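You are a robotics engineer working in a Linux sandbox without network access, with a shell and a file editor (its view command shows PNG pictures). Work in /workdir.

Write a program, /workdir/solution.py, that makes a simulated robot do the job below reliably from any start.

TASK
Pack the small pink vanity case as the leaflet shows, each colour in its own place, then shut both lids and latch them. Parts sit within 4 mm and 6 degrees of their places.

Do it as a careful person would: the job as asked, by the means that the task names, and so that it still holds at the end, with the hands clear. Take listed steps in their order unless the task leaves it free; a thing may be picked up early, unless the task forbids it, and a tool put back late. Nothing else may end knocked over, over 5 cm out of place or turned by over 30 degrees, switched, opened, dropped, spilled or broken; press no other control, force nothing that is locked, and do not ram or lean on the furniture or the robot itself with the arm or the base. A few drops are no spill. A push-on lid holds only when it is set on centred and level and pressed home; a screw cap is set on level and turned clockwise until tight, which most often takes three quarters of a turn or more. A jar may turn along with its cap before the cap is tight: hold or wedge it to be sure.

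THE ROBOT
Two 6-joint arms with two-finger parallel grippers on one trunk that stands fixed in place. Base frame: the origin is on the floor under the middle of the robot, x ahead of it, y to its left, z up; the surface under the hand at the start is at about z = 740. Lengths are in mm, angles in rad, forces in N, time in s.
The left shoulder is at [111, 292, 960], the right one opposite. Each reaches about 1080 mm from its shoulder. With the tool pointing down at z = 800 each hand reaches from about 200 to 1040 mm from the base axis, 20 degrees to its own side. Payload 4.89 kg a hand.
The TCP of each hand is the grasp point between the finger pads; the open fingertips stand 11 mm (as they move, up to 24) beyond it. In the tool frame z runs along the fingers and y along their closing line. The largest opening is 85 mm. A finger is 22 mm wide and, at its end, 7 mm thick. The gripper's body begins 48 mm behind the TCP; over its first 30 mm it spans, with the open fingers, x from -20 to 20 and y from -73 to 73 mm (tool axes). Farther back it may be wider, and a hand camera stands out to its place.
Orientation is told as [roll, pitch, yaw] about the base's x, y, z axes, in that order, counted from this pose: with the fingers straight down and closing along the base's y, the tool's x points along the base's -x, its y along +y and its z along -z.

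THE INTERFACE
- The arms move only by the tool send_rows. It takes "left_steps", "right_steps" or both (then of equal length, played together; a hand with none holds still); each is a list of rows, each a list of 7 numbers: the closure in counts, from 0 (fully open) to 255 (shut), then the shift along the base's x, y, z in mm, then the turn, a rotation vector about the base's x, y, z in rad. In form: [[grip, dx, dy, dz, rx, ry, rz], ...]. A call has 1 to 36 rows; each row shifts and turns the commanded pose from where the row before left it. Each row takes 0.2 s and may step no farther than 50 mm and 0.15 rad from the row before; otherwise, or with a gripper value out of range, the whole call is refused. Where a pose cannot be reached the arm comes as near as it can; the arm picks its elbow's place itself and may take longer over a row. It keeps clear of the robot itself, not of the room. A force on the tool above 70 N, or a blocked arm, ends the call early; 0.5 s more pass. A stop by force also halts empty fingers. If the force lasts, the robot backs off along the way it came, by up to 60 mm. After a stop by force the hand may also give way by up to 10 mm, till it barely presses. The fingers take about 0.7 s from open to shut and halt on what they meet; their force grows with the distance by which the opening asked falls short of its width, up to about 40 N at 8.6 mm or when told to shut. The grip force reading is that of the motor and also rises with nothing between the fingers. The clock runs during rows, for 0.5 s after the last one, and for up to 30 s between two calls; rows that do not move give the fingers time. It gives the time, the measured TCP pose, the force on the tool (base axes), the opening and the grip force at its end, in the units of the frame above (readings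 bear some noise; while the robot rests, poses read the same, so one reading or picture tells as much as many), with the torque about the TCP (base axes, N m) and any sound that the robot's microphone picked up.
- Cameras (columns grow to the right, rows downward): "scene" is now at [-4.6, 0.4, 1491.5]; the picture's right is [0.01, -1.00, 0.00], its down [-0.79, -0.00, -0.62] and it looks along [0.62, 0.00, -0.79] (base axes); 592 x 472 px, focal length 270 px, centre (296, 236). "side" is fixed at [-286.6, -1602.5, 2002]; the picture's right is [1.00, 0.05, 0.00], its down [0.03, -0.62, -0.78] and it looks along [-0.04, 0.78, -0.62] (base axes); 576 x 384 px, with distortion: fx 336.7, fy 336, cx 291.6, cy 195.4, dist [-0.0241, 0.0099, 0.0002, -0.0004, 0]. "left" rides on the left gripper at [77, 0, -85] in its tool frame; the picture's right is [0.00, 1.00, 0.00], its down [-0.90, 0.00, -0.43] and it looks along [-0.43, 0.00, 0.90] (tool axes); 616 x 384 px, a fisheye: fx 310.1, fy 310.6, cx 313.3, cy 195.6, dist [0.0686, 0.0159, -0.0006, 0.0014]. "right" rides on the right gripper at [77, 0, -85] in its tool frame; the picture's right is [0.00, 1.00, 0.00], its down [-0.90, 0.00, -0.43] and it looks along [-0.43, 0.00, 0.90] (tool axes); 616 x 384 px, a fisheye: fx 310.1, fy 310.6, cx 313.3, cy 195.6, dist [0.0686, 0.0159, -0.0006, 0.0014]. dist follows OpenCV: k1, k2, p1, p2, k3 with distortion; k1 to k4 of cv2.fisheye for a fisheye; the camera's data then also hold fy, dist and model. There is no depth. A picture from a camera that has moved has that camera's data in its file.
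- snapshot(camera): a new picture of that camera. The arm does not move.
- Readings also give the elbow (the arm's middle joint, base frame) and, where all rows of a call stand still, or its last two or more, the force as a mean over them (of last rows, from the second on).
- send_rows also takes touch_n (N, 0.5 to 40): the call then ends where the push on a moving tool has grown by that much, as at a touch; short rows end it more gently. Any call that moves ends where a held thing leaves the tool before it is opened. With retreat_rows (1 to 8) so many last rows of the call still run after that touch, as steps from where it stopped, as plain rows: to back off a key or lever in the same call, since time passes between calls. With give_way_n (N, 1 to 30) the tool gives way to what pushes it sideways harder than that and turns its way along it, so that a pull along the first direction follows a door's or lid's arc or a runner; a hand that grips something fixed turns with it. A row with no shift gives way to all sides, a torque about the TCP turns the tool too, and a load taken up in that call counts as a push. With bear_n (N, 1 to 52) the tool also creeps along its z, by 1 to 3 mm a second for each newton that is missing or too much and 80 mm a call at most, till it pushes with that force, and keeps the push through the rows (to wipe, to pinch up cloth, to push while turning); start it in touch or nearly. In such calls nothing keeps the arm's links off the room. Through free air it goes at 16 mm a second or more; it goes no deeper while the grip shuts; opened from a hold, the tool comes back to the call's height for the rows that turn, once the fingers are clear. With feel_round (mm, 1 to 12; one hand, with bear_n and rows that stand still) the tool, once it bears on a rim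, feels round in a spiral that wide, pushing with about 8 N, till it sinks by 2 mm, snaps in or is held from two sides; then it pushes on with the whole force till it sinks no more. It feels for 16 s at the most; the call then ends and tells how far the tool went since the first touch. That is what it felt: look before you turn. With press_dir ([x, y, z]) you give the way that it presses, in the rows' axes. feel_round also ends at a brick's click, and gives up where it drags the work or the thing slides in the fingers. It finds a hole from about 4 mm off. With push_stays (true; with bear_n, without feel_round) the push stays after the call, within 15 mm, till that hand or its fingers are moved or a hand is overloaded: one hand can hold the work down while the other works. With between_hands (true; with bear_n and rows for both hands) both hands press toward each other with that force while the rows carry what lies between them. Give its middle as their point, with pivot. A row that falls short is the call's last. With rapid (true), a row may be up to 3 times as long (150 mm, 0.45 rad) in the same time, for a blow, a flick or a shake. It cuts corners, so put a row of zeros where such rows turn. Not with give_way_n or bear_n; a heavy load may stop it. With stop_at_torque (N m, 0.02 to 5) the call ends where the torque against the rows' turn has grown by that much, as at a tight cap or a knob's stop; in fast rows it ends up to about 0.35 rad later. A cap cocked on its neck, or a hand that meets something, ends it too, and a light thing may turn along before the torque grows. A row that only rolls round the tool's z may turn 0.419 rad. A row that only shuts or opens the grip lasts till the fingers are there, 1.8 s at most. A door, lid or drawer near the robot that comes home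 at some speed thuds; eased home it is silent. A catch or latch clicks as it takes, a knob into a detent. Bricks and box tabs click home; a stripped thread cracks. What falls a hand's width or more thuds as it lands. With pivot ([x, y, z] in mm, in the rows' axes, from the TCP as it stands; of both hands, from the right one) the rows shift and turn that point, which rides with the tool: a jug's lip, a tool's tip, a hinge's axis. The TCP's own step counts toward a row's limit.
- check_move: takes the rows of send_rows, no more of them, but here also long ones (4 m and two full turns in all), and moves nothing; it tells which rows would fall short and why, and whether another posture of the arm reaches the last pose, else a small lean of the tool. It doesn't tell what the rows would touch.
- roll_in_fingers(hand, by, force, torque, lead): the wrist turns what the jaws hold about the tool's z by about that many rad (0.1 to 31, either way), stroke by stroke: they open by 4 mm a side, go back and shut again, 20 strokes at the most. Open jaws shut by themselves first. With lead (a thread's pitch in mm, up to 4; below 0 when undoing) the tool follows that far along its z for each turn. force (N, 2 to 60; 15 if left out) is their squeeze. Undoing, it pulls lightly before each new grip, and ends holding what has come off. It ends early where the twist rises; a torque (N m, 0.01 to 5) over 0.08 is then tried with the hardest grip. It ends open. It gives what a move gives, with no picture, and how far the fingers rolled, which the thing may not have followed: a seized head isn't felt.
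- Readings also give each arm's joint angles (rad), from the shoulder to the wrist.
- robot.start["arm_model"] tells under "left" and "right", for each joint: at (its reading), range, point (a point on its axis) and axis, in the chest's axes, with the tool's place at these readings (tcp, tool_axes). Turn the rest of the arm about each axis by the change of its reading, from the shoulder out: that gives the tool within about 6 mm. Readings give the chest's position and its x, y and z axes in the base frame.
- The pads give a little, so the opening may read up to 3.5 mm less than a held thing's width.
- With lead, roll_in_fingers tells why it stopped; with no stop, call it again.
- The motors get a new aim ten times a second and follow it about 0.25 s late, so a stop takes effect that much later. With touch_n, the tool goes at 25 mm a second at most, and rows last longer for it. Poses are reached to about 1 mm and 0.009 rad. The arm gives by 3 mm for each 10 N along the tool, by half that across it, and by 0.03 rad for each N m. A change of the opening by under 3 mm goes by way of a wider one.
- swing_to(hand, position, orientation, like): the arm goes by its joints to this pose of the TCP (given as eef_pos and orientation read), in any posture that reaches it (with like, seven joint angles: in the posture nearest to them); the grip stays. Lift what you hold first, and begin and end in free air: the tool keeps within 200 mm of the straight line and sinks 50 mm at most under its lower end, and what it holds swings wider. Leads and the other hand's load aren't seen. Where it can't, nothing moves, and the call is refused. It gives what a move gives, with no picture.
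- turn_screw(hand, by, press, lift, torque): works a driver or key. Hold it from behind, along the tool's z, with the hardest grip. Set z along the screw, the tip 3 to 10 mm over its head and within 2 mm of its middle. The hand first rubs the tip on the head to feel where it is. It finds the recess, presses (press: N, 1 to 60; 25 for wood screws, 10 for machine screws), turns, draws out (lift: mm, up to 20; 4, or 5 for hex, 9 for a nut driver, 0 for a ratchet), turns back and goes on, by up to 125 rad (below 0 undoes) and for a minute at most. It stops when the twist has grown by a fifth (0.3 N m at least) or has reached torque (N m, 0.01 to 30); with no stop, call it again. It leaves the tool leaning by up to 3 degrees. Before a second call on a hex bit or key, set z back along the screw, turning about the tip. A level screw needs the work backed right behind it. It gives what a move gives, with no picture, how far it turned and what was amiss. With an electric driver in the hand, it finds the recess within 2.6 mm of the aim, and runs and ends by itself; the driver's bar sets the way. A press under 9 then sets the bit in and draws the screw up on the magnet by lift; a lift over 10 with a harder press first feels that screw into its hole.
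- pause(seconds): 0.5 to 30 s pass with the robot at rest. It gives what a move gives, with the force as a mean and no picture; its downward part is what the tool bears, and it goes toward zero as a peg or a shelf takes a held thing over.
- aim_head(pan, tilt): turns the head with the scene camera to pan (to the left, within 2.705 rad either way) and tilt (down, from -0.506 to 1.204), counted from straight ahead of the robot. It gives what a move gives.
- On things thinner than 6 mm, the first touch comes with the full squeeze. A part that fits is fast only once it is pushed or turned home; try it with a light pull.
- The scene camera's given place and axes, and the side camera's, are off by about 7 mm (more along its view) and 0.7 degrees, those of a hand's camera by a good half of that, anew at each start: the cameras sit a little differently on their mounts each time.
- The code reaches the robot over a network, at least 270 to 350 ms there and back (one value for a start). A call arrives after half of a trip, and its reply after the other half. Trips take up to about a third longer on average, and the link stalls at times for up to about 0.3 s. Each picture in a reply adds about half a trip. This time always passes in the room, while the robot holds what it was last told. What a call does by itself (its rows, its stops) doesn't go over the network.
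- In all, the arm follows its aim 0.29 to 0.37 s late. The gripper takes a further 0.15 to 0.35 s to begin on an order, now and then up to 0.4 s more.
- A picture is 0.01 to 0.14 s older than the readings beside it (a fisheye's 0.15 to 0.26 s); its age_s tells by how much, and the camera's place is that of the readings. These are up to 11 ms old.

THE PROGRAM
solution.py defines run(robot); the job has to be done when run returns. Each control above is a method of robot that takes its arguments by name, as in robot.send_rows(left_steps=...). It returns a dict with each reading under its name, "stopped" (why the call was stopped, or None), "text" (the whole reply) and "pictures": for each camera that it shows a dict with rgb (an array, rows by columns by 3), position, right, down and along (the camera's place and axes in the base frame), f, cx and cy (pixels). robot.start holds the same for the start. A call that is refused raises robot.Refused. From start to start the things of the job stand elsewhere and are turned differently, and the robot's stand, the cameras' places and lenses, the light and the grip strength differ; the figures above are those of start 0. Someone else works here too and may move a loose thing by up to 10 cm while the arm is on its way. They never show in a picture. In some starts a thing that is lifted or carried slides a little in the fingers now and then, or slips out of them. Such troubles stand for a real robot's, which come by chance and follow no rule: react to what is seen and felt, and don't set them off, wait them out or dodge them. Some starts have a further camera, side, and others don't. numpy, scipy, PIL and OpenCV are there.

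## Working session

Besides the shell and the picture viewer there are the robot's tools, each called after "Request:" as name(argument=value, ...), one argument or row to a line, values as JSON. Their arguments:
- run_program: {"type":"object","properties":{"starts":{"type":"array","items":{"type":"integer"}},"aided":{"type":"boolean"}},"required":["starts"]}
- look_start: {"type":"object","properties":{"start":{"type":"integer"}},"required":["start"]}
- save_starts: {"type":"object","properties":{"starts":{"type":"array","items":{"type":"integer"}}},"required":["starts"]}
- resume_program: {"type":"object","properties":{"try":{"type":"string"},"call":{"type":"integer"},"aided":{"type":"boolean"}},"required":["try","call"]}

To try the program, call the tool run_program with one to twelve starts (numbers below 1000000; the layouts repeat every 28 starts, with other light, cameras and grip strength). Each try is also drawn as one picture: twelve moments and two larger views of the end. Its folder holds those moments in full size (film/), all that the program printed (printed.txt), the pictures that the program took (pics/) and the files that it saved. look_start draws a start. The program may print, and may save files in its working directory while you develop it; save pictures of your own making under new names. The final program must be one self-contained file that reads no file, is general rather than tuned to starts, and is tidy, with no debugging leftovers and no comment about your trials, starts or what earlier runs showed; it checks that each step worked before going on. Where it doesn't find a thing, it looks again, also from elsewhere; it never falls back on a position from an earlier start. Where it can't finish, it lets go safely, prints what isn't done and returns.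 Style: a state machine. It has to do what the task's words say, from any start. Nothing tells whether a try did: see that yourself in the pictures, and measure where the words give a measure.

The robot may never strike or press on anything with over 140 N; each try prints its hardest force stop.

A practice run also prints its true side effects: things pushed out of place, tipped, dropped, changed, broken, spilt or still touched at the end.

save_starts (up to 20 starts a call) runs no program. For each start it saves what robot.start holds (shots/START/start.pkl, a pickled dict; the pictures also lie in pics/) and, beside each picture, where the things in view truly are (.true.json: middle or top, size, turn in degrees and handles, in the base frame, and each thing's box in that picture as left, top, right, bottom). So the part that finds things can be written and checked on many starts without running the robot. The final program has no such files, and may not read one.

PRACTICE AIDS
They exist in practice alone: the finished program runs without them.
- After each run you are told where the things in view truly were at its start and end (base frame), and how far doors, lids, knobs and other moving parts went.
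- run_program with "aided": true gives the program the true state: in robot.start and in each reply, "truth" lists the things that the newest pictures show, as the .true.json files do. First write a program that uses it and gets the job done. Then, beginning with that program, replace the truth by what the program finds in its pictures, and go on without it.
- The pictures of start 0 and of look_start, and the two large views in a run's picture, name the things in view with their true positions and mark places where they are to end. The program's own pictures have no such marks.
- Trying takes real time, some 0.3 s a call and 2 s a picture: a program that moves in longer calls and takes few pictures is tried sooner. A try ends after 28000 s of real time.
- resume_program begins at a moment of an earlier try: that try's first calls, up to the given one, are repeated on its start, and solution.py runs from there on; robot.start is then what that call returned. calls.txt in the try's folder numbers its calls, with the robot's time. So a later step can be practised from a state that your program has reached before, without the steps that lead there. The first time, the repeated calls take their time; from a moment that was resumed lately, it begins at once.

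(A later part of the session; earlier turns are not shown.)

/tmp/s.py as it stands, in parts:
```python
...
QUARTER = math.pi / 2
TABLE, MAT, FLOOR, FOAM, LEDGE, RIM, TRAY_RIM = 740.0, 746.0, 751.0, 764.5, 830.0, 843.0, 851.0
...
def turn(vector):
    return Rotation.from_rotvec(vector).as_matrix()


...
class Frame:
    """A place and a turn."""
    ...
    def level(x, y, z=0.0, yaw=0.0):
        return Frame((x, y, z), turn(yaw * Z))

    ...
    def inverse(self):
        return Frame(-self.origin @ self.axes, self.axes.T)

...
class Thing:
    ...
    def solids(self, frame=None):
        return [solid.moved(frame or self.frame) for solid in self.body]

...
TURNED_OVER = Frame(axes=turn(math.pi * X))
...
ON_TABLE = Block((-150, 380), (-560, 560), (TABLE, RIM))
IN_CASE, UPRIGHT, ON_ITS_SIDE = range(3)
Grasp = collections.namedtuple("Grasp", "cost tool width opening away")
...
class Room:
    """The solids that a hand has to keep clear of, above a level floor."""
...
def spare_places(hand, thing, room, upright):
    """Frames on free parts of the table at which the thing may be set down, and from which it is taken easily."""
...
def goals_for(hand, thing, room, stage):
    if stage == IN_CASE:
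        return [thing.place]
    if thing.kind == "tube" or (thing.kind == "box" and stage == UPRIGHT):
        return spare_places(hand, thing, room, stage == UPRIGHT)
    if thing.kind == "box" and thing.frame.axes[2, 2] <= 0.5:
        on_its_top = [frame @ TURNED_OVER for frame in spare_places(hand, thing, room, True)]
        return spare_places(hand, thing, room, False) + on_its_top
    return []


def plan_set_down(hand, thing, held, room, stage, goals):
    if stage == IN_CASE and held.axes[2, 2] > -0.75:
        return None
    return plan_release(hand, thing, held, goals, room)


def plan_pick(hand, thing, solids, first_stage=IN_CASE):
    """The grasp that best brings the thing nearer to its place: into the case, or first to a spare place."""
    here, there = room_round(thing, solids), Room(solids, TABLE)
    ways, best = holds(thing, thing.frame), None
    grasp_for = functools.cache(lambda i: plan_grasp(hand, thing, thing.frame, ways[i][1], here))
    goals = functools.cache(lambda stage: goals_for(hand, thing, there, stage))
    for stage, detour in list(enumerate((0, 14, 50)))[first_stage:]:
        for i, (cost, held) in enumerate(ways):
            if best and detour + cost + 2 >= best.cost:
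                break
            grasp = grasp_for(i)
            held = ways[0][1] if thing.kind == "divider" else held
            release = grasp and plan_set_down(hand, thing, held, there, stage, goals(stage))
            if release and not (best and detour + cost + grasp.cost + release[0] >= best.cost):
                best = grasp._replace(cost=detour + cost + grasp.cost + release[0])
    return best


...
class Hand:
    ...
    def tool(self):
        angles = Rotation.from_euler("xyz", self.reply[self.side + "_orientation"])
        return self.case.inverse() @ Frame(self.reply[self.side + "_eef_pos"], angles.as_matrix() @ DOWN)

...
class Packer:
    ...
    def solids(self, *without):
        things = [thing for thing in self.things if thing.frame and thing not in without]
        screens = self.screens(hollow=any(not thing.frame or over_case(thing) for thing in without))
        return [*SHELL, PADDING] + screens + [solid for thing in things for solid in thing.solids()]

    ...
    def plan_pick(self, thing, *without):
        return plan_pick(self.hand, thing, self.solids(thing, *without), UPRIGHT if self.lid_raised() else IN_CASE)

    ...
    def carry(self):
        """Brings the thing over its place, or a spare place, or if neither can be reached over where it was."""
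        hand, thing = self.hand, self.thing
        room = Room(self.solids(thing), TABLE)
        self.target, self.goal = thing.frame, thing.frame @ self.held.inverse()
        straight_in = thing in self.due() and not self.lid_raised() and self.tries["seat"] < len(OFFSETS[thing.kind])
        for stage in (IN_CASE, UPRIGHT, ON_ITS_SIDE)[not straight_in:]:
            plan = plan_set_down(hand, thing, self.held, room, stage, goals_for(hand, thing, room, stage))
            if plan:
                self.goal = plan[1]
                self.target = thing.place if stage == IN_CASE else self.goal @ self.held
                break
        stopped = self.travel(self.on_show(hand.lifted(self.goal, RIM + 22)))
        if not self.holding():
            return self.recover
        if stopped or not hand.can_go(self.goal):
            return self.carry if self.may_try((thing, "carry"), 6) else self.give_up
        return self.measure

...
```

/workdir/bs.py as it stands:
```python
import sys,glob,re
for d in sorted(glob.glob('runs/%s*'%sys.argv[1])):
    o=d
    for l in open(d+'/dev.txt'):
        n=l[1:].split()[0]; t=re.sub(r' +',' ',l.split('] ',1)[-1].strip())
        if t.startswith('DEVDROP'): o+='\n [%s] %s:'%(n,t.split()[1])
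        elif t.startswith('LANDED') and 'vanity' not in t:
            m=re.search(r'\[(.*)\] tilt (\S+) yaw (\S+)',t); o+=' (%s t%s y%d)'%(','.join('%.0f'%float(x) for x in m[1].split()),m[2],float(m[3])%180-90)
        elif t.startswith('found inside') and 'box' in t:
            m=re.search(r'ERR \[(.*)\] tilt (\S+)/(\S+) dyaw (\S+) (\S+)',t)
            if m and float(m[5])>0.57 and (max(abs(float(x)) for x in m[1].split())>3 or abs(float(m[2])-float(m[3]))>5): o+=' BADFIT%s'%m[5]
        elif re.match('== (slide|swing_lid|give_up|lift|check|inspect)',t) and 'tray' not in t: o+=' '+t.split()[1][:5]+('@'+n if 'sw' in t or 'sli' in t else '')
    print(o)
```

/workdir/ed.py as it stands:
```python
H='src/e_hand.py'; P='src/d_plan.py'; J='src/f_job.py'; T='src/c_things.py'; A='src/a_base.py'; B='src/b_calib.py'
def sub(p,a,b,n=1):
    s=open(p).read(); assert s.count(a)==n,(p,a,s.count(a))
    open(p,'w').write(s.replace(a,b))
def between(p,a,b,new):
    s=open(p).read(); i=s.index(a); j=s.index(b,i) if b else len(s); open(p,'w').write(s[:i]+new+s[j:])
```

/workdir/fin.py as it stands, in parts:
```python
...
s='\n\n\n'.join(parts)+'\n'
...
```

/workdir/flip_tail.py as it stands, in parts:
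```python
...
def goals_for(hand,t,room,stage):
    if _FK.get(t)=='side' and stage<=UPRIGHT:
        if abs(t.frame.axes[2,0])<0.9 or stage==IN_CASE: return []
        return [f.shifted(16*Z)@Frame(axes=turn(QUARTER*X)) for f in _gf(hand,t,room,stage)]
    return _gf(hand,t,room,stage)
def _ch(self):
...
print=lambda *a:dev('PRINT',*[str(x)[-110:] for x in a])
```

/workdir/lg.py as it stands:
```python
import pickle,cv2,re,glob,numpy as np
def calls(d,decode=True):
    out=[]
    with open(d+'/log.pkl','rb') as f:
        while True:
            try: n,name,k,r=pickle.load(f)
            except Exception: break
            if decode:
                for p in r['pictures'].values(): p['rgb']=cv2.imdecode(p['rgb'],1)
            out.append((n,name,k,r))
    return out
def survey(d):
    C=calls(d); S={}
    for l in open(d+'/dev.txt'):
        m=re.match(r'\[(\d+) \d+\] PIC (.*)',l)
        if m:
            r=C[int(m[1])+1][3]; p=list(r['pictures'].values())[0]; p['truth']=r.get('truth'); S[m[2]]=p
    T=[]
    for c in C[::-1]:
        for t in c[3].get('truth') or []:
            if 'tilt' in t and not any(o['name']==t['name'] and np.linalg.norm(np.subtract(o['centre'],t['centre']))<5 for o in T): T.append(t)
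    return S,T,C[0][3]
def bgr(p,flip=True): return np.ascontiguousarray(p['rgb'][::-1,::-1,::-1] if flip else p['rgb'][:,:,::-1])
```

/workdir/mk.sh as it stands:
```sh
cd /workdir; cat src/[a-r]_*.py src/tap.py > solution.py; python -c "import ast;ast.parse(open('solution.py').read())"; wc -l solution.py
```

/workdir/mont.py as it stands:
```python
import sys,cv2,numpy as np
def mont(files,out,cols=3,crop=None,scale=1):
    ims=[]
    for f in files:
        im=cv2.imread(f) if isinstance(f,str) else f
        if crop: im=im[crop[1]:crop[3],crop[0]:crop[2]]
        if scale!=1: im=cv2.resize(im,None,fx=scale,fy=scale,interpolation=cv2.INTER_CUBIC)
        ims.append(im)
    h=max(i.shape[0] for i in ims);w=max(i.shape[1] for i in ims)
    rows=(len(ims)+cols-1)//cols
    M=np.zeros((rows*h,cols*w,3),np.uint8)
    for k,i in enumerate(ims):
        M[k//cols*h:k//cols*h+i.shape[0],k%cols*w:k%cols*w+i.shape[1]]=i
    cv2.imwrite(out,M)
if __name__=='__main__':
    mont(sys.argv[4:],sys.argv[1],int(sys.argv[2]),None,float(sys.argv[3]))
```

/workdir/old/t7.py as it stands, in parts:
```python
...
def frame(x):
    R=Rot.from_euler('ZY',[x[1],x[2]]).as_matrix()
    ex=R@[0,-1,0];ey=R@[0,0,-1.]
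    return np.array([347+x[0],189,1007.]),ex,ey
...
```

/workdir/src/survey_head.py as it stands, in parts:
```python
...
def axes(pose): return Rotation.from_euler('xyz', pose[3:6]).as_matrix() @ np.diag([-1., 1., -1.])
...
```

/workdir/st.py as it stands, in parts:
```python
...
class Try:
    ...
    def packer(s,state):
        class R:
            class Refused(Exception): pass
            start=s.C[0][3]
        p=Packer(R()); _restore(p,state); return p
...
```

```bash
cd /workdir && export OMP_NUM_THREADS=1 OPENBLAS_NUM_THREADS=1; cat > e6.py <<'E'
from ed import *
between(P,'''    if thing.kind == "tube" or (thing.kind == "box" and stage == UPRIGHT):''','''def plan_set_down''','''    last = {"tube": ON_ITS_SIDE, "box": UPRIGHT if thing.frame.axes[2, 2] > 0.5 else ON_ITS_TOP}.get(thing.kind, IN_CASE)
    frames = spare_places(hand, thing, room, stage != ON_ITS_SIDE) if stage <= last else []
    return [frame @ TURNED_OVER for frame in frames] if stage == ON_ITS_TOP else frames


''')
sub(P,'''    last = {"tube": ON_ITS_SIDE, "box": UPRIGHT if thing.frame.axes[2, 2] > 0.5 else ON_ITS_TOP}.get(thing.kind, IN_CASE)
    frames = spare_places(hand, thing, room, stage != ON_ITS_SIDE) if stage <= last else []
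''','''    last_stage = {"tube": ON_ITS_SIDE, "box": UPRIGHT if thing.frame.axes[2, 2] > 0.5 else ON_ITS_TOP}
    if stage > last_stage.get(thing.kind, IN_CASE):
        return []
    frames = spare_places(hand, thing, room, stage != ON_ITS_SIDE)
''')
sub(P,'IN_CASE, UPRIGHT, ON_ITS_SIDE = range(3)','STAGES = IN_CASE, UPRIGHT, ON_ITS_SIDE, ON_ITS_TOP = range(4)')
sub(P,'list(enumerate((0, 14, 50)))[first_stage:]','list(zip(STAGES, (0, 14, 50, 100)))[first_stage:]')
sub(J,'(IN_CASE, UPRIGHT, ON_ITS_SIDE)[not straight_in:]','STAGES[not straight_in:]')
E
PYTHONPATH=. python e6.py && python fin.py /tmp/s.py && cat > t44.py <<'E'
from st import *
for d in sys.argv[1:]:
  T=Try(d); s=[x for x in T.S if x[1]=='approach' and x[2]['thing']>11][0]
  for mode in ('top','side'):
    p=T.packer(s[2]); t=p.thing; h=p.hand; o=[]
    if mode=='side': t.frame=Frame.level(*t.frame.origin+16*Z,t.frame.yaw)@Frame(axes=turn(QUARTER*X))
    t0=time.time()
    for k in range(6):
        g=p.plan_pick(t)
        if not g: o.append('NOPLAN'); break
        held=g.tool.inverse()@t.frame; room=Room(p.solids(t),TABLE)
        for st in STAGES:
            plan=plan_set_down(h,t,held,room,st,goals_for(h,t,room,st))
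            if plan: break
        t.frame=plan[1]@held; o.append('%d(%.0f) %s'%(st,g.cost,t.frame.origin.round()))
        if st==0: break
    print(d[-3:],t.name,mode,' '.join(o),'%.0fs'%(time.time()-t0))
E
(python t44.py runs/051_start10{1,2,4} > o1.txt 2>&1 &  python t44.py runs/051_start10{5,6,7} > o2.txt 2>&1; wait); cat o1.txt o2.txt; awk -F'[][ ]' '$2>=100 && $2<200' runs/051_start104/dev.txt | grep "hover\|grip\|held\|seat \[\|DEVDROP\|DROPPED\|give_up\|found" | sed 's/  */ /g' | cut -c1-140 
```

```text
unused: []
undefined: set()
1819 lines
101 green box top 2(53) [215. 490. 785.] 1(18) [215. 490. 750.] 0(9) [ 58.  43. 842.] 1s
101 green box side 2(65) [215. 490. 785.] 0(10) [ 58.  43. 842.] 0s
102 white box top 2(52) [ 45. 410. 791.] 0(10) [-58. -43. 842.] 1s
102 white box side NOPLAN 0s
104 green box top 2(54) [180. 525. 785.] 0(10) [ 58.  43. 842.] 1s
104 green box side 2(66) [215. 490. 785.] 1(17) [180. 525. 750.] 0(9) [ 58.  43. 842.] 1s
105 lemon box top 2(58) [110. 525. 775.] 0(10) [ 58. -43. 842.] 1s
105 lemon box side NOPLAN 0s
106 white box top 2(69) [ 40. 560. 785.] 0(10) [-58. -43. 842.] 1s
106 white box side 2(70) [250. 560. 785.] 0(10) [-58. -43. 842.] 0s
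107 green box top 2(75) [250. 560. 785.] 0(10) [ 58.  43. 842.] 1s
107 green box side 2(76) [250. 560. 785.] 0(10) [ 58.  43. 842.] 0s
[102 164] DEVDROP green box fake
[106 171] hover green box at [-146.9 419.9 755.7] ERR [ 0.1 -0.1 -0.3] tilt 178.8/0 dyaw -0.0 0.69 [ 0.61 0.3 -0.72]
[108 181] grip 50.80 [-1.42 0.64 1.03]
[114 187] held green box at [177.6 526. 874.2] ERR [ 0.6 0. -0.8] tilt 179.8/0 dyaw 0.0 [-0.8 0. 1.7] -0.04 50.80
[118 201] seat [0. 0. 0.] [-0.35 0.56 -1.48]
[133 216] hover green box at [178.7 525.9 748.7] ERR [-0.3 0.9 -1.3] tilt 179.0/0 dyaw 0.0 0.79 [-1.34 0.89 -1.27]
[135 224] grip 0.00 [ 0.73 -0.81 0.2 ]
[158 255] found green box at [216.3 568.9 749.6] ERR [ 0.3 -0.1 -0.4] tilt 0.7/0 dyaw 0.3 0.84
[158 255] DEVDROP green box top
[179 285] found green box at [216.1 568.7 749.7] ERR [ 0.1 -0.3 -0.3] tilt 0.5/0 dyaw 0.3 0.84
[183 293] hover green box at [216.3 569.3 748.5] ERR [ 0.3 0.3 -1.5] tilt 0.5/0 dyaw 0.1 0.79 [ 0.12 0.52 -1.18]
[185 301] grip 50.80 [ 0.11 -0.78 0.89]
[191 309] held green box at [ 59.5 42.2 875.7] ERR [ 0.5 0.2 -1.3] tilt 0.2/1 dyaw 0.3 [-0.28 0. 0.82] -0.25 50.80
[195 319] seat [0. 0. 0.] [ 0.12 -0.32 -1.01]
```

```bash
cd /workdir && sed -i "s/    return _gf(hand,t,room,stage)/    return [] if _FK.get(t)=='top' and stage==IN_CASE else _gf(hand,t,room,stage)/" flip_tail.py && sh mk.sh && cat flip_tail.py >> solution.py && python -c "import ast;ast.parse(open('solution.py').read())"
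```

```text
1924 solution.py
```

Request:
run_program(
  starts=[101,102,104,105,107],
  aided=true,
)

```text
start 101: the program ran to its end; ended at 1134 s after 605 calls; force stops 0; side effects: none; picture: runs/052_start101/film.png
truly, at the start (base frame, mm): case divider middle [546.0, -367.0, 776.0], turned -90.0 degrees; case divider middle [584.0, -367.0, 776.0], turned -90.0 degrees; matte lip colour middle [482.0, 474.0, 776.0], turned -99.0 degrees; matte lip colour middle [387.0, 347.0, 782.0], turned 134.0 degrees; matte lip colour middle [309.0, 447.0, 751.0], turned 174.0 degrees; matte lip colour middle [646.0, 224.0, 751.0], turned -90.0 degrees; nail lacquer middle [246.0, 217.0, 776.0], turned 44.0 degrees; nail lacquer middle [421.0, 470.0, 776.0], turned 157.0 degrees; nail lacquer middle [399.0, 287.0, 782.0], turned 103.0 degrees; skin tint middle [633.0, 313.0, 776.0], turned -170.0 degrees; skin tint middle [290.0, 97.0, 782.0], turned 2.0 degrees; small lift-out tray middle [395.0, -404.0, 766.0], turned -98.0 degrees; wispy lash box middle [595.0, 431.0, 754.0], turned 38.0 degrees; cotton pad box middle [513.0, 322.0, 756.0], turned 103.0 degrees; brow palette middle [457.0, 197.0, 756.0], turned -173.0 degrees; hoop earring box middle [365.0, 174.0, 756.0], turned 75.0 degrees
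truly, at the end (base frame, mm): case divider middle [546.0, -367.0, 776.0], turned -90.0 degrees; case divider middle [584.0, -367.0, 776.0], turned -90.0 degrees; matte lip colour middle [482.0, 474.0, 776.0], turned -99.0 degrees; matte lip colour middle [387.0, 347.0, 782.0], turned 134.0 degrees; matte lip colour middle [309.0, 447.0, 751.0], turned 174.0 degrees; matte lip colour middle [646.0, 224.0, 751.0], turned -90.0 degrees; nail lacquer middle [246.0, 217.0, 776.0], turned 44.0 degrees; nail lacquer middle [421.0, 470.0, 776.0], turned 157.0 degrees; nail lacquer middle [399.0, 287.0, 782.0], turned 103.0 degrees; skin tint middle [633.0, 313.0, 776.0], turned -170.0 degrees; skin tint middle [290.0, 97.0, 782.0], turned 2.0 degrees; small lift-out tray middle [435.0, -45.0, 849.0], turned 90.0 degrees; wispy lash box middle [491.0, -16.0, 842.0], turned 93.0 degrees; cotton pad box middle [377.0, -86.0, 842.0], turned -90.0 degrees; brow palette middle [378.0, -3.0, 842.0], turned -89.0 degrees; hoop earring box middle [482.0, 35.0, 860.0], turned -87.0 degrees

start 102: the program ran to its end; ended at 1212 s after 653 calls; force stops 0; side effects: vc stick pink on the floor; picture: runs/052_start102/film.png
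truly, at the start (base frame, mm): case divider middle [696.0, -367.0, 776.0], turned -90.0 degrees; case divider middle [734.0, -367.0, 776.0], turned -90.0 degrees; matte lip colour middle [402.0, 301.0, 776.0], turned -106.0 degrees; matte lip colour middle [436.0, 89.0, 782.0], turned 148.0 degrees; matte lip colour middle [597.0, 289.0, 782.0], turned -88.0 degrees; matte lip colour middle [665.0, 192.0, 782.0], turned 99.0 degrees; nail lacquer middle [398.0, 234.0, 776.0], turned 156.0 degrees; nail lacquer middle [617.0, 469.0, 776.0], turned 48.0 degrees; nail lacquer middle [588.0, 160.0, 782.0], turned 13.0 degrees; skin tint middle [545.0, 469.0, 776.0], turned 48.0 degrees; skin tint middle [455.0, 314.0, 782.0], turned 70.0 degrees; small lift-out tray middle [513.0, -391.0, 766.0], turned 23.0 degrees; wispy lash box middle [753.0, 418.0, 755.0], turned 175.0 degrees; cotton pad box middle [693.0, 296.0, 756.0], turned -90.0 degrees; brow palette middle [848.0, 254.0, 750.0], turned -100.0 degrees; hoop earring box middle [534.0, 286.0, 756.0], turned -82.0 degrees
truly, at the end (base frame, mm): case divider middle [696.0, -367.0, 776.0], turned -90.0 degrees; case divider middle [734.0, -367.0, 776.0], turned -90.0 degrees; matte lip colour middle [402.0, 301.0, 776.0], turned -106.0 degrees; matte lip colour middle [369.0, 94.0, 11.0], turned 96.0 degrees; matte lip colour middle [597.0, 289.0, 782.0], turned -88.0 degrees; matte lip colour middle [665.0, 192.0, 782.0], turned 99.0 degrees; nail lacquer middle [734.0, 295.0, 782.0], turned 171.0 degrees; nail lacquer middle [617.0, 469.0, 776.0], turned 48.0 degrees; nail lacquer middle [588.0, 160.0, 782.0], turned 13.0 degrees; skin tint middle [545.0, 469.0, 776.0], turned 48.0 degrees; skin tint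 middle [455.0, 314.0, 782.0], turned 70.0 degrees; small lift-out tray middle [583.0, -45.0, 849.0], turned 90.0 degrees; wispy lash box middle [640.0, -2.0, 842.0], turned -91.0 degrees; cotton pad box middle [525.0, -88.0, 842.0], turned 90.0 degrees; brow palette middle [525.0, -2.0, 842.0], turned 90.0 degrees; hoop earring box middle [640.0, -89.0, 842.0], turned 90.0 degrees
truly, parts that move: vanity case plain lid turns from 0 (shut) to 135 (open) degrees: 135 at the start, 45 to 135 on the way, 122.2 at the end; vanity case handle lid turns from 0 (shut) to 135 (open) degrees: 135 at the start, 135 to 135 on the way, 135 at the end; vanity case front latch turns from 0 (shut) to 120 (open) degrees: 120 at the start, 120 to 120 on the way, 120 at the end

start 104: the program ran to its end; ended at 1219 s after 690 calls; force stops 0; side effects: none; picture: runs/052_start104/film.png
truly, at the start (base frame, mm): case divider middle [746.0, -367.0, 776.0], turned -90.0 degrees; case divider middle [784.0, -367.0, 776.0], turned -90.0 degrees; matte lip colour middle [450.0, 281.0, 776.0], turned -153.0 degrees; matte lip colour middle [673.0, 473.0, 776.0], turned -166.0 degrees; matte lip colour middle [740.0, 195.0, 782.0], turned 157.0 degrees; matte lip colour middle [616.0, 309.0, 782.0], turned -148.0 degrees; nail lacquer middle [791.0, 66.0, 782.0], turned 29.0 degrees; nail lacquer middle [881.0, 298.0, 776.0], turned 68.0 degrees; nail lacquer middle [553.0, 196.0, 782.0], turned 34.0 degrees; skin tint middle [554.0, 497.0, 776.0], turned -25.0 degrees; skin tint middle [671.0, 375.0, 782.0], turned -130.0 degrees; small lift-out tray middle [593.0, -413.0, 766.0], turned -7.0 degrees; wispy lash box middle [486.0, 375.0, 756.0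], turned -151.0 degrees; cotton pad box middle [800.0, 272.0, 756.0], turned -169.0 degrees; brow palette middle [653.0, 206.0, 756.0], turned 50.0 degrees; hoop earring box middle [479.0, 109.0, 756.0], turned 180.0 degrees
truly, at the end (base frame, mm): case divider middle [746.0, -367.0, 776.0], turned -90.0 degrees; case divider middle [784.0, -367.0, 776.0], turned -90.0 degrees; matte lip colour middle [450.0, 281.0, 776.0], turned -153.0 degrees; matte lip colour middle [673.0, 473.0, 776.0], turned -166.0 degrees; matte lip colour middle [740.0, 195.0, 782.0], turned 157.0 degrees; matte lip colour middle [616.0, 309.0, 782.0], turned -148.0 degrees; nail lacquer middle [791.0, 66.0, 782.0], turned 29.0 degrees; nail lacquer middle [881.0, 298.0, 776.0], turned 68.0 degrees; nail lacquer middle [553.0, 196.0, 782.0], turned 34.0 degrees; skin tint middle [554.0, 497.0, 776.0], turned -25.0 degrees; skin tint middle [671.0, 375.0, 782.0], turned -130.0 degrees; small lift-out tray middle [633.0, -46.0, 849.0], turned 90.0 degrees; wispy lash box middle [690.0, -3.0, 842.0], turned -90.0 degrees; cotton pad box middle [800.0, 272.0, 756.0], turned -169.0 degrees; brow palette middle [754.0, 465.0, 750.0], turned 108.0 degrees; hoop earring box middle [479.0, 109.0, 756.0], turned 180.0 degrees

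start 105: the program ran to its end; ended at 712 s after 378 calls; force stops 0; side effects: none; picture: runs/052_start105/film.png
truly, at the start (base frame, mm): case divider middle [646.0, -467.0, 776.0], turned -90.0 degrees; case divider middle [684.0, -467.0, 776.0], turned -90.0 degrees; matte lip colour middle [433.0, 303.0, 782.0], turned 28.0 degrees; matte lip colour middle [472.0, 346.0, 776.0], turned -176.0 degrees; matte lip colour middle [433.0, 129.0, 782.0], turned -88.0 degrees; matte lip colour middle [372.0, -50.0, 782.0], turned 48.0 degrees; nail lacquer middle [778.0, 342.0, 776.0], turned 65.0 degrees; nail lacquer middle [496.0, 409.0, 776.0], turned -139.0 degrees; nail lacquer middle [488.0, 197.0, 782.0], turned 129.0 degrees; skin tint middle [359.0, 350.0, 776.0], turned -147.0 degrees; skin tint middle [579.0, 258.0, 782.0], turned -94.0 degrees; small lift-out tray middle [516.0, -450.0, 766.0], turned -176.0 degrees; wispy lash box middle [521.0, 95.0, 756.0], turned -92.0 degrees; cotton pad box middle [643.0, 196.0, 756.0], turned -90.0 degrees; brow palette middle [643.0, 119.0, 756.0], turned -90.0 degrees; hoop earring box middle [809.0, 175.0, 750.0], turned -55.0 degrees
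truly, at the end (base frame, mm): case divider middle [646.0, -467.0, 776.0], turned -90.0 degrees; case divider middle [684.0, -467.0, 776.0], turned -90.0 degrees; matte lip colour middle [433.0, 303.0, 782.0], turned 28.0 degrees; matte lip colour middle [472.0, 346.0, 776.0], turned -176.0 degrees; matte lip colour middle [433.0, 129.0, 782.0], turned -88.0 degrees; matte lip colour middle [372.0, -50.0, 782.0], turned 48.0 degrees; nail lacquer middle [778.0, 342.0, 776.0], turned 65.0 degrees; nail lacquer middle [496.0, 409.0, 776.0], turned -139.0 degrees; nail lacquer middle [488.0, 197.0, 782.0], turned 129.0 degrees; skin tint middle [359.0, 350.0, 776.0], turned -147.0 degrees; skin tint middle [579.0, 258.0, 782.0], turned -94.0 degrees; small lift-out tray middle [533.0, -145.0, 849.0], turned -90.0 degrees; wispy lash box middle [521.0, 95.0, 756.0], turned -92.0 degrees; cotton pad box middle [783.0, 204.0, 766.0], turned -135.0 degrees; brow palette middle [643.0, 119.0, 756.0], turned -90.0 degrees; hoop earring box middle [590.0, -187.0, 842.0], turned 90.0 degrees

start 107: the program ran to its end; ended at 1111 s after 584 calls; force stops 0; side effects: none; picture: runs/052_start107/film.png
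truly, at the start (base frame, mm): case divider middle [546.0, -367.0, 776.0], turned -90.0 degrees; case divider middle [584.0, -367.0, 776.0], turned -90.0 degrees; matte lip colour middle [319.0, 468.0, 776.0], turned 136.0 degrees; matte lip colour middle [353.0, 185.0, 782.0], turned 2.0 degrees; matte lip colour middle [473.0, 364.0, 782.0], turned 175.0 degrees; matte lip colour middle [549.0, 352.0, 782.0], turned -131.0 degrees; nail lacquer middle [460.0, 457.0, 776.0], turned -39.0 degrees; nail lacquer middle [268.0, 152.0, 782.0], turned -59.0 degrees; nail lacquer middle [585.0, 151.0, 782.0], turned 148.0 degrees; skin tint middle [573.0, 445.0, 776.0], turned -176.0 degrees; skin tint middle [392.0, 474.0, 776.0], turned -64.0 degrees; small lift-out tray middle [381.0, -446.0, 766.0], turned -76.0 degrees; wispy lash box middle [647.0, 319.0, 753.0], turned 91.0 degrees; cotton pad box middle [543.0, 296.0, 756.0], turned -90.0 degrees; brow palette middle [543.0, 219.0, 756.0], turned -90.0 degrees; hoop earring box middle [426.0, 258.0, 756.0], turned 126.0 degrees
truly, at the end (base frame, mm): case divider middle [546.0, -367.0, 776.0], turned -90.0 degrees; case divider middle [584.0, -367.0, 776.0], turned -90.0 degrees; matte lip colour middle [319.0, 468.0, 776.0], turned 136.0 degrees; matte lip colour middle [353.0, 185.0, 782.0], turned 2.0 degrees; matte lip colour middle [473.0, 364.0, 782.0], turned 175.0 degrees; matte lip colour middle [549.0, 352.0, 782.0], turned -131.0 degrees; nail lacquer middle [460.0, 457.0, 776.0], turned -39.0 degrees; nail lacquer middle [268.0, 152.0, 782.0], turned -59.0 degrees; nail lacquer middle [585.0, 151.0, 782.0], turned 148.0 degrees; skin tint middle [573.0, 445.0, 776.0], turned -176.0 degrees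; skin tint middle [392.0, 474.0, 776.0], turned -64.0 degrees; small lift-out tray middle [433.0, -45.0, 849.0], turned 90.0 degrees; wispy lash box middle [489.0, -3.0, 842.0], turned 90.0 degrees; cotton pad box middle [375.0, -88.0, 842.0], turned 90.0 degrees; brow palette middle [375.0, -3.0, 842.0], turned -90.0 degrees; hoop earring box middle [490.0, -88.0, 842.0], turned 90.0 degrees
```

```bash
cd /workdir && python bs.py 052; f(){ awk -F'[][ ]' -v a=$2 -v b=$3 '$2>=a && $2<b' runs/052_start$1/dev.txt | grep "hover\|grip\|held\|seat \[\|DEVDROP\|DROPPED\|give_up\|found [a-hj-z]\|make_room" | sed 's/  */ /g' | cut -c1-120; }; f 104 260 420 | head -40; echo; f 105 230 400 | head -24
```

```text
runs/052_start101
 [102] green: lift lift
 [138] green: lift lift (224,490,785 t90 y0) lift check
 [267] white: lift lift
 [305] white: (79,410,772 t90 y-78) lift lift check lift
 [391] lilac: (-26,112,853 t45 y0) swing@410 swing@415 (-27,78,859 t22 y6) lift check swing@457 (-69,220,756 t0 y-15) lift swing@501 lift
 [513] lemon: (48,110,856 t150 y0) swing@532 swing@537 (48,80,860 t150 y3) (48,80,860 t150 y3) (48,80,860 t150 y3) (48,80,860 t150 y3) give_
runs/052_start102
 [100] green: lift lift
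 [134] green: lift (195,490,785 t90 y1) lift lift (291,452,750 t0 y-46) lift check
 [288] lilac: lift lift
 [325] lilac: (249,454,766 t90 y0) lift lift check lift
 [391] white: BADFIT0.72 (26,134,853 t45 y0) swing@410 swing@415 (26,66,862 t180 y0) lift lift
 [461] lemon: (-101,164,756 t180 y-76) lift check lift lift lift lift check inspe
runs/052_start104
 [100] green: lift lift
 [146] green: (181,525,750 t180 y-45) lift lift lift check
 [229] lilac: lift lift lift lift lift lift lift lift (267,474,750 t0 y8) (260,525,750 t0 y8) (210,518,750 t0 y8) (165,509,750 t0 y11) (154,559,750 t0 y12) (110,547,750 t0 y15) (122,501,750 t0 y15) (109,551,750 t0 y15) (122,504,750 t0 y16) (109,553,750 t0 y16) (123,506,750 t0 y17) (108,555,750 t0 y17) give_
runs/052_start105
 [100] lemon: lift lift
 [136] lemon: (146,560,750 t180 y0) lift lift check
 [196] white: lift lift
 [231] white: (251,349,766 t90 y-45) (251,349,766 t90 y-45) (251,349,766 t90 y-45) (251,349,766 t90 y-45) give_
runs/052_start107
 [100] green: lift lift lift
 [152] green: lift lift lift check
 [229] lemon: lift lift
 [266] lemon: (248,563,766 t90 y-45) lift lift check lift (108,341,756 t0 y1) lift
 [371] white: (35,134,853 t45 y0) swing@390 swing@395 (35,65,862 t180 y1) lift lift lift check lift
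 [477] lilac: BADFIT0.82 (15,131,862 t59 y0) swing@496 swing@501 (15,70,862 t176 y0) lift lift lift check inspe
[261 465] seat [0. 0. 0.] [-0.2 -0.27 -0.43]
[268 474] hover lilac box at [214.6 490.3 747.8] ERR [ 0.6 0.3 -2.2] tilt 178.7/0 dyaw 0.1 0.73 [-0.39 0.3 -2.18]
[270 483] grip 52.20 [-0.5 0.28 -0.3 ]
[276 488] held lilac box at [214.9 491.5 874.4] ERR [ 0.9 -0.5 -0.6] tilt 179.8/0 dyaw -0.1 [0.04 0. 0.56] 0.07 52.20
[280 500] seat [0. 0. 0.] [-0.18 -0.19 -0.36]
[287 509] hover lilac box at [214.6 490.3 747.7] ERR [ 0.6 0.3 -2.3] tilt 178.2/0 dyaw -0.3 0.73 [-0.39 0.3 -2.26]
[289 518] grip 51.80 [0.1 0.78 0.1 ]
[295 523] held lilac box at [215.2 490.7 875.1] ERR [ 0.2 -0.3 0.1] tilt 179.9/0 dyaw -0.1 [0.19 0. 0.64] 0.02 51.80
[298 534] seat [0. 0. 0.] [-0.47 0.31 -0.44]
[305 543] hover lilac box at [214.4 490.8 747.8] ERR [ 0.4 -0.2 -2.2] tilt 178.6/0 dyaw -0.2 0.74 [-0.63 0.81 -2.17]
[307 552] grip 51.90 [-0.5 0.48 0.8 ]
[313 557] held lilac box at [214.9 489.2 874.9] ERR [ 0.9 -0.8 -0.1] tilt 179.9/0 dyaw -0.1 [0.43 0. 0.61] 0.12 51.90
[316 568] seat [0. 0. 0.] [ 0.46 0.16 -0.61]
[323 577] hover lilac box at [215.1 490.5 748. ] ERR [ 0.1 0.5 -2. ] tilt 178.3/0 dyaw -0.2 0.74 [ 0.06 0.46 -2.05]
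[325 586] grip 51.80 [-0.9 0.68 1.1 ]
[331 591] held lilac box at [214.5 489.5 875.1] ERR [ 0.5 -0.5 0.1] tilt 179.9/0 dyaw 0.3 [-0.21 0. 0.45] -0.00 51.80
[334 602] seat [0. 0. 0.] [-0.18 -0.65 -0.25]
[341 611] hover lilac box at [214.6 489.7 747.8] ERR [ 0.6 -0.3 -2.2] tilt 178.8/0 dyaw 0.2 0.73 [-0.4 -0.34 -2.2 ]
[343 620] grip 51.90 [ 0.4 -0.32 0.5 ]
[349 625] held lilac box at [215. 489.9 873.5] ERR [ 1. -0.1 -0.5] tilt 179.7/0 dyaw -0.1 [-0.02 0. 0.52] 0.12 51.90
[351 635] seat [0. 0. 0.] [-0.05 0.04 -0.42]
[358 644] hover lilac box at [214.4 490.7 748. ] ERR [ 0.4 0.7 -2. ] tilt 178.0/0 dyaw -0.0 0.73 [-0.64 0.74 -1.97]
[361 654] grip 0.00 [ 2.1 -0. 12.5]
[384 685] found lilac box at [265.5 474.3 749.6] ERR [-0.5 0.3 -0.4] tilt 0.3/0 dyaw -0.2 0.90
[384 685] == make_room lilac box
[411 732] found lilac box at [258.6 525.3 749.7] ERR [-0.4 0.3 -0.3] tilt 0.2/0 dyaw 0.2 0.90
[411 732] == make_room lilac box

[231 438] DEVDROP white box side
[252 467] found white box at [-190.2 -56. 769.4] ERR [-440.2 -405. 3.4] tilt 100.9/90 dyaw -45.7 0.48
[267 492] == make_room white box
[288 535] found white box at [-190.1 -55.2 770.4] ERR [-440.1 -404.2 4.4] tilt 101.0/90 dyaw -45.5 0.48
[303 560] == make_room white box
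[324 600] found white box at [-190.1 -56.8 771. ] ERR [-440.1 -405.8 5. ] tilt 100.8/90 dyaw -45.4 0.47
[339 625] == make_room white box
[360 666] found white box at [-190. -60.7 768.6] ERR [-440. -409.7 2.6] tilt 101.2/90 dyaw -45.5 0.48
[375 691] == make_room white box
[375 691] == give_up white box
```

```bash
cd /workdir; ls; wc -l src/*.py; cat fin.py; cat chk.py
```

```text
__pycache__
box_tail.py
bs.py
bx.py
bx2.py
bx3.py
cal.pkl
cal0.pkl
cal3.pkl
cam.py
chk.py
drop1.py
drop2.py
drop3.py
drop_tail.py
ds.sh
dv.py
e1.py
e2.py
e3.py
e4.py
e5.py
e6.py
ed.py
fin.py
fit1.py
flip_tail.py
ft.py
hsv.pkl
lay.py
ld.py
lg.py
lib1.py
m006.pkl
mk.sh
mont.py
ms.py
ms2.py
o1.txt
o2.txt
old
oor.py
perch_tail.py
pics
probe_tail.py
pv.py
rd.py
replay.py
rs.py
runs
scenes.pkl
shots
sm.py
solution.py
src
st.py
start0
stop_tail.py
strayfits.pkl
strays.pkl
summ.py
sv.py
t1.py
t10.py
t11.py
t12.py
t13.py
t14.py
t15.py
t16.py
t17.py
t18.py
t19.py
t2.py
t20.py
t21.py
t22.py
t23.py
t24.py
t25.py
t26.py
t27.py
t28.py
t29.py
t2b.py
t3.py
t30.py
t31.py
t32.py
t33.py
t34.py
t35.py
t36.py
t37.py
t38.py
t39.py
t4.py
t40.py
t41.py
t42.py
t43.py
t44.py
t5.py
t6.py
t7.py
t8.py
t9.py
tc.py
tc2.py
tc3.py
tc4.py
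th.py
tk.py
tl.py
tl1.py
tmp.py
trough_tail.py
tt.py
tv.py
v
   158 src/a_base.py
   122 src/b_calib.py
   464 src/c_things.py
   310 src/d_plan.py
   189 src/e_hand.py
   615 src/f_job.py
    62 src/survey_head.py
    66 src/tap.py
  1986 total
"""builds the clean solution.py"""
import glob,re,ast,sys
parts=[]
for f in sorted(glob.glob('src/[a-r]_*.py')):
    lines=[l for l in open(f).read().split('\n') if not re.match(r'\s*(dev\(|dev_plan )',l)]
    parts.append('\n'.join(lines).strip('\n'))
s='\n\n\n'.join(parts)+'\n'
tree=ast.parse(s)
assert not re.search(r'\bdev\b|truth|open\(',s)
for i,l in enumerate(s.split('\n')):
    if len(l)>120: print('long',i+1,l)
names=[n.id for n in ast.walk(tree) if isinstance(n,ast.Name) and isinstance(n.ctx,ast.Load)]+[n.attr for n in ast.walk(tree) if isinstance(n,ast.Attribute) and isinstance(n.ctx,ast.Load)]
defs=[n.name for n in ast.walk(tree) if isinstance(n,(ast.FunctionDef,ast.ClassDef))]+[n.id for n in ast.walk(tree) if isinstance(n,ast.Name) and isinstance(n.ctx,ast.Store)]+[n.attr for n in ast.walk(tree) if isinstance(n,ast.Attribute) and isinstance(n.ctx,ast.Store)]
print('unused:',sorted(set(d for d in defs if d not in names and not d.startswith('_'))))
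for fn in ast.walk(tree):
    if isinstance(fn,ast.FunctionDef):
        used={n.id for n in ast.walk(fn) if isinstance(n,ast.Name) and isinstance(n.ctx,ast.Load)}
        st={n.id for n in ast.walk(fn) if isinstance(n,ast.Name) and isinstance(n.ctx,ast.Store)}|{a.arg for a in fn.args.args}
        if st-used-{'_','self'}: print('unused in',fn.name,st-used-{'_','self'})
import builtins
known=set(defs)|set(dir(builtins))|{a.arg for n in ast.walk(tree) if isinstance(n,ast.arguments) for a in n.args+([n.vararg] if n.vararg else [])+([n.kwarg] if n.kwarg else [])+n.kwonlyargs}|{'collections','functools','math','cv2','np','Rotation','refusal'}
print('undefined:',{n.id for n in ast.walk(tree) if isinstance(n,ast.Name)}-known)
open(sys.argv[1] if len(sys.argv)>1 else 'solution.py','w').write(s); print(s.count('\n'),'lines')
"""python chk.py <run>...: montage of the tubes, the boxes and the end of clean runs; lists repeated searches"""
import sys,glob,json,re,cv2,numpy as np
rows=[]
for d in sorted((d for r in sys.argv[1:] for d in glob.glob('runs/%s*'%r)),key=lambda d:int(d.split('start')[1])):
    J=[(f,json.load(open(f))) for f in sorted(glob.glob(d+'/pics/*_left.json'))][1:]
    calls=[l.split() for l in open(d+'/calls.txt')]
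    allp=sorted(glob.glob(d+'/pics/*.json'))
    allp=[f for f in allp if not f.split('/')[-1].startswith('000')]
    snaps=[i for i,c in enumerate(calls) if c[3]=='snapshot']
    C=np.array(J[-1][1]['position'])+[50,0,0]
    top=[f for f,j in J if np.linalg.norm(np.array(j['position'])-C+[50,0,0])<12]
    ev=[]
    for k,f in enumerate(allp):
        p=np.array(json.load(open(f))['position'])-[C[0],C[1],0]
        if k>30 and (('left' in f and np.linalg.norm(p-[150,150,1100])<12) or ('right' in f and np.linalg.norm(p-[50,-420,1090])<12)):
            ev.append('%s %ss after %d calls'%(f.split('_')[-1][:-5],calls[snaps[k]][1],snaps[k]-snaps[k-1]-1))
    print(d[5:],'inspections',len(top),'searches:',ev)
    ims=[]
    def crop(f): return cv2.imread(f.replace('.json','.png'))[::-1,::-1][35:365,168:438]
    pre=[f for f in top]
    lum=[crop(f) for f in pre]
    tubes=max(lum[:-2] if len(lum)>2 else lum,key=lambda im:(cv2.cvtColor(im[40:290,60:210],cv2.COLOR_BGR2HSV)[...,1]>120).sum()*(im[40:290,60:210].mean()<110))
    end=cv2.imread(sorted(glob.glob(d+'/film/*.png'))[-1]); h,w=end.shape[:2]
    q=C-[-4.6,0.4,0]; q=np.r_[q[:2],870-1491.5]; z=q@[0.62,0,-0.79]; u=int(w/592*(296-270*q[1]/z)); v=int(h/472*(236+270*(q@[-0.79,0,-0.62])/z)); r=int(w/592*60)
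    e=cv2.resize(end[max(0,v-r):v+r,u-r:u+r],(150,184),interpolation=cv2.INTER_CUBIC)
    im=np.hstack([cv2.resize(tubes,(150,184),interpolation=cv2.INTER_AREA),cv2.resize(lum[-1],(150,184),interpolation=cv2.INTER_AREA),e])
    cv2.putText(im,d.split('start')[1],(2,14),0,0.5,(0,255,255),2); rows.append(im)
rows+=[rows[0]*0]*(-len(rows)%3)
cv2.imwrite('v/a.png',np.vstack([np.hstack(rows[i:i+3]) for i in range(0,len(rows),3)]))
```

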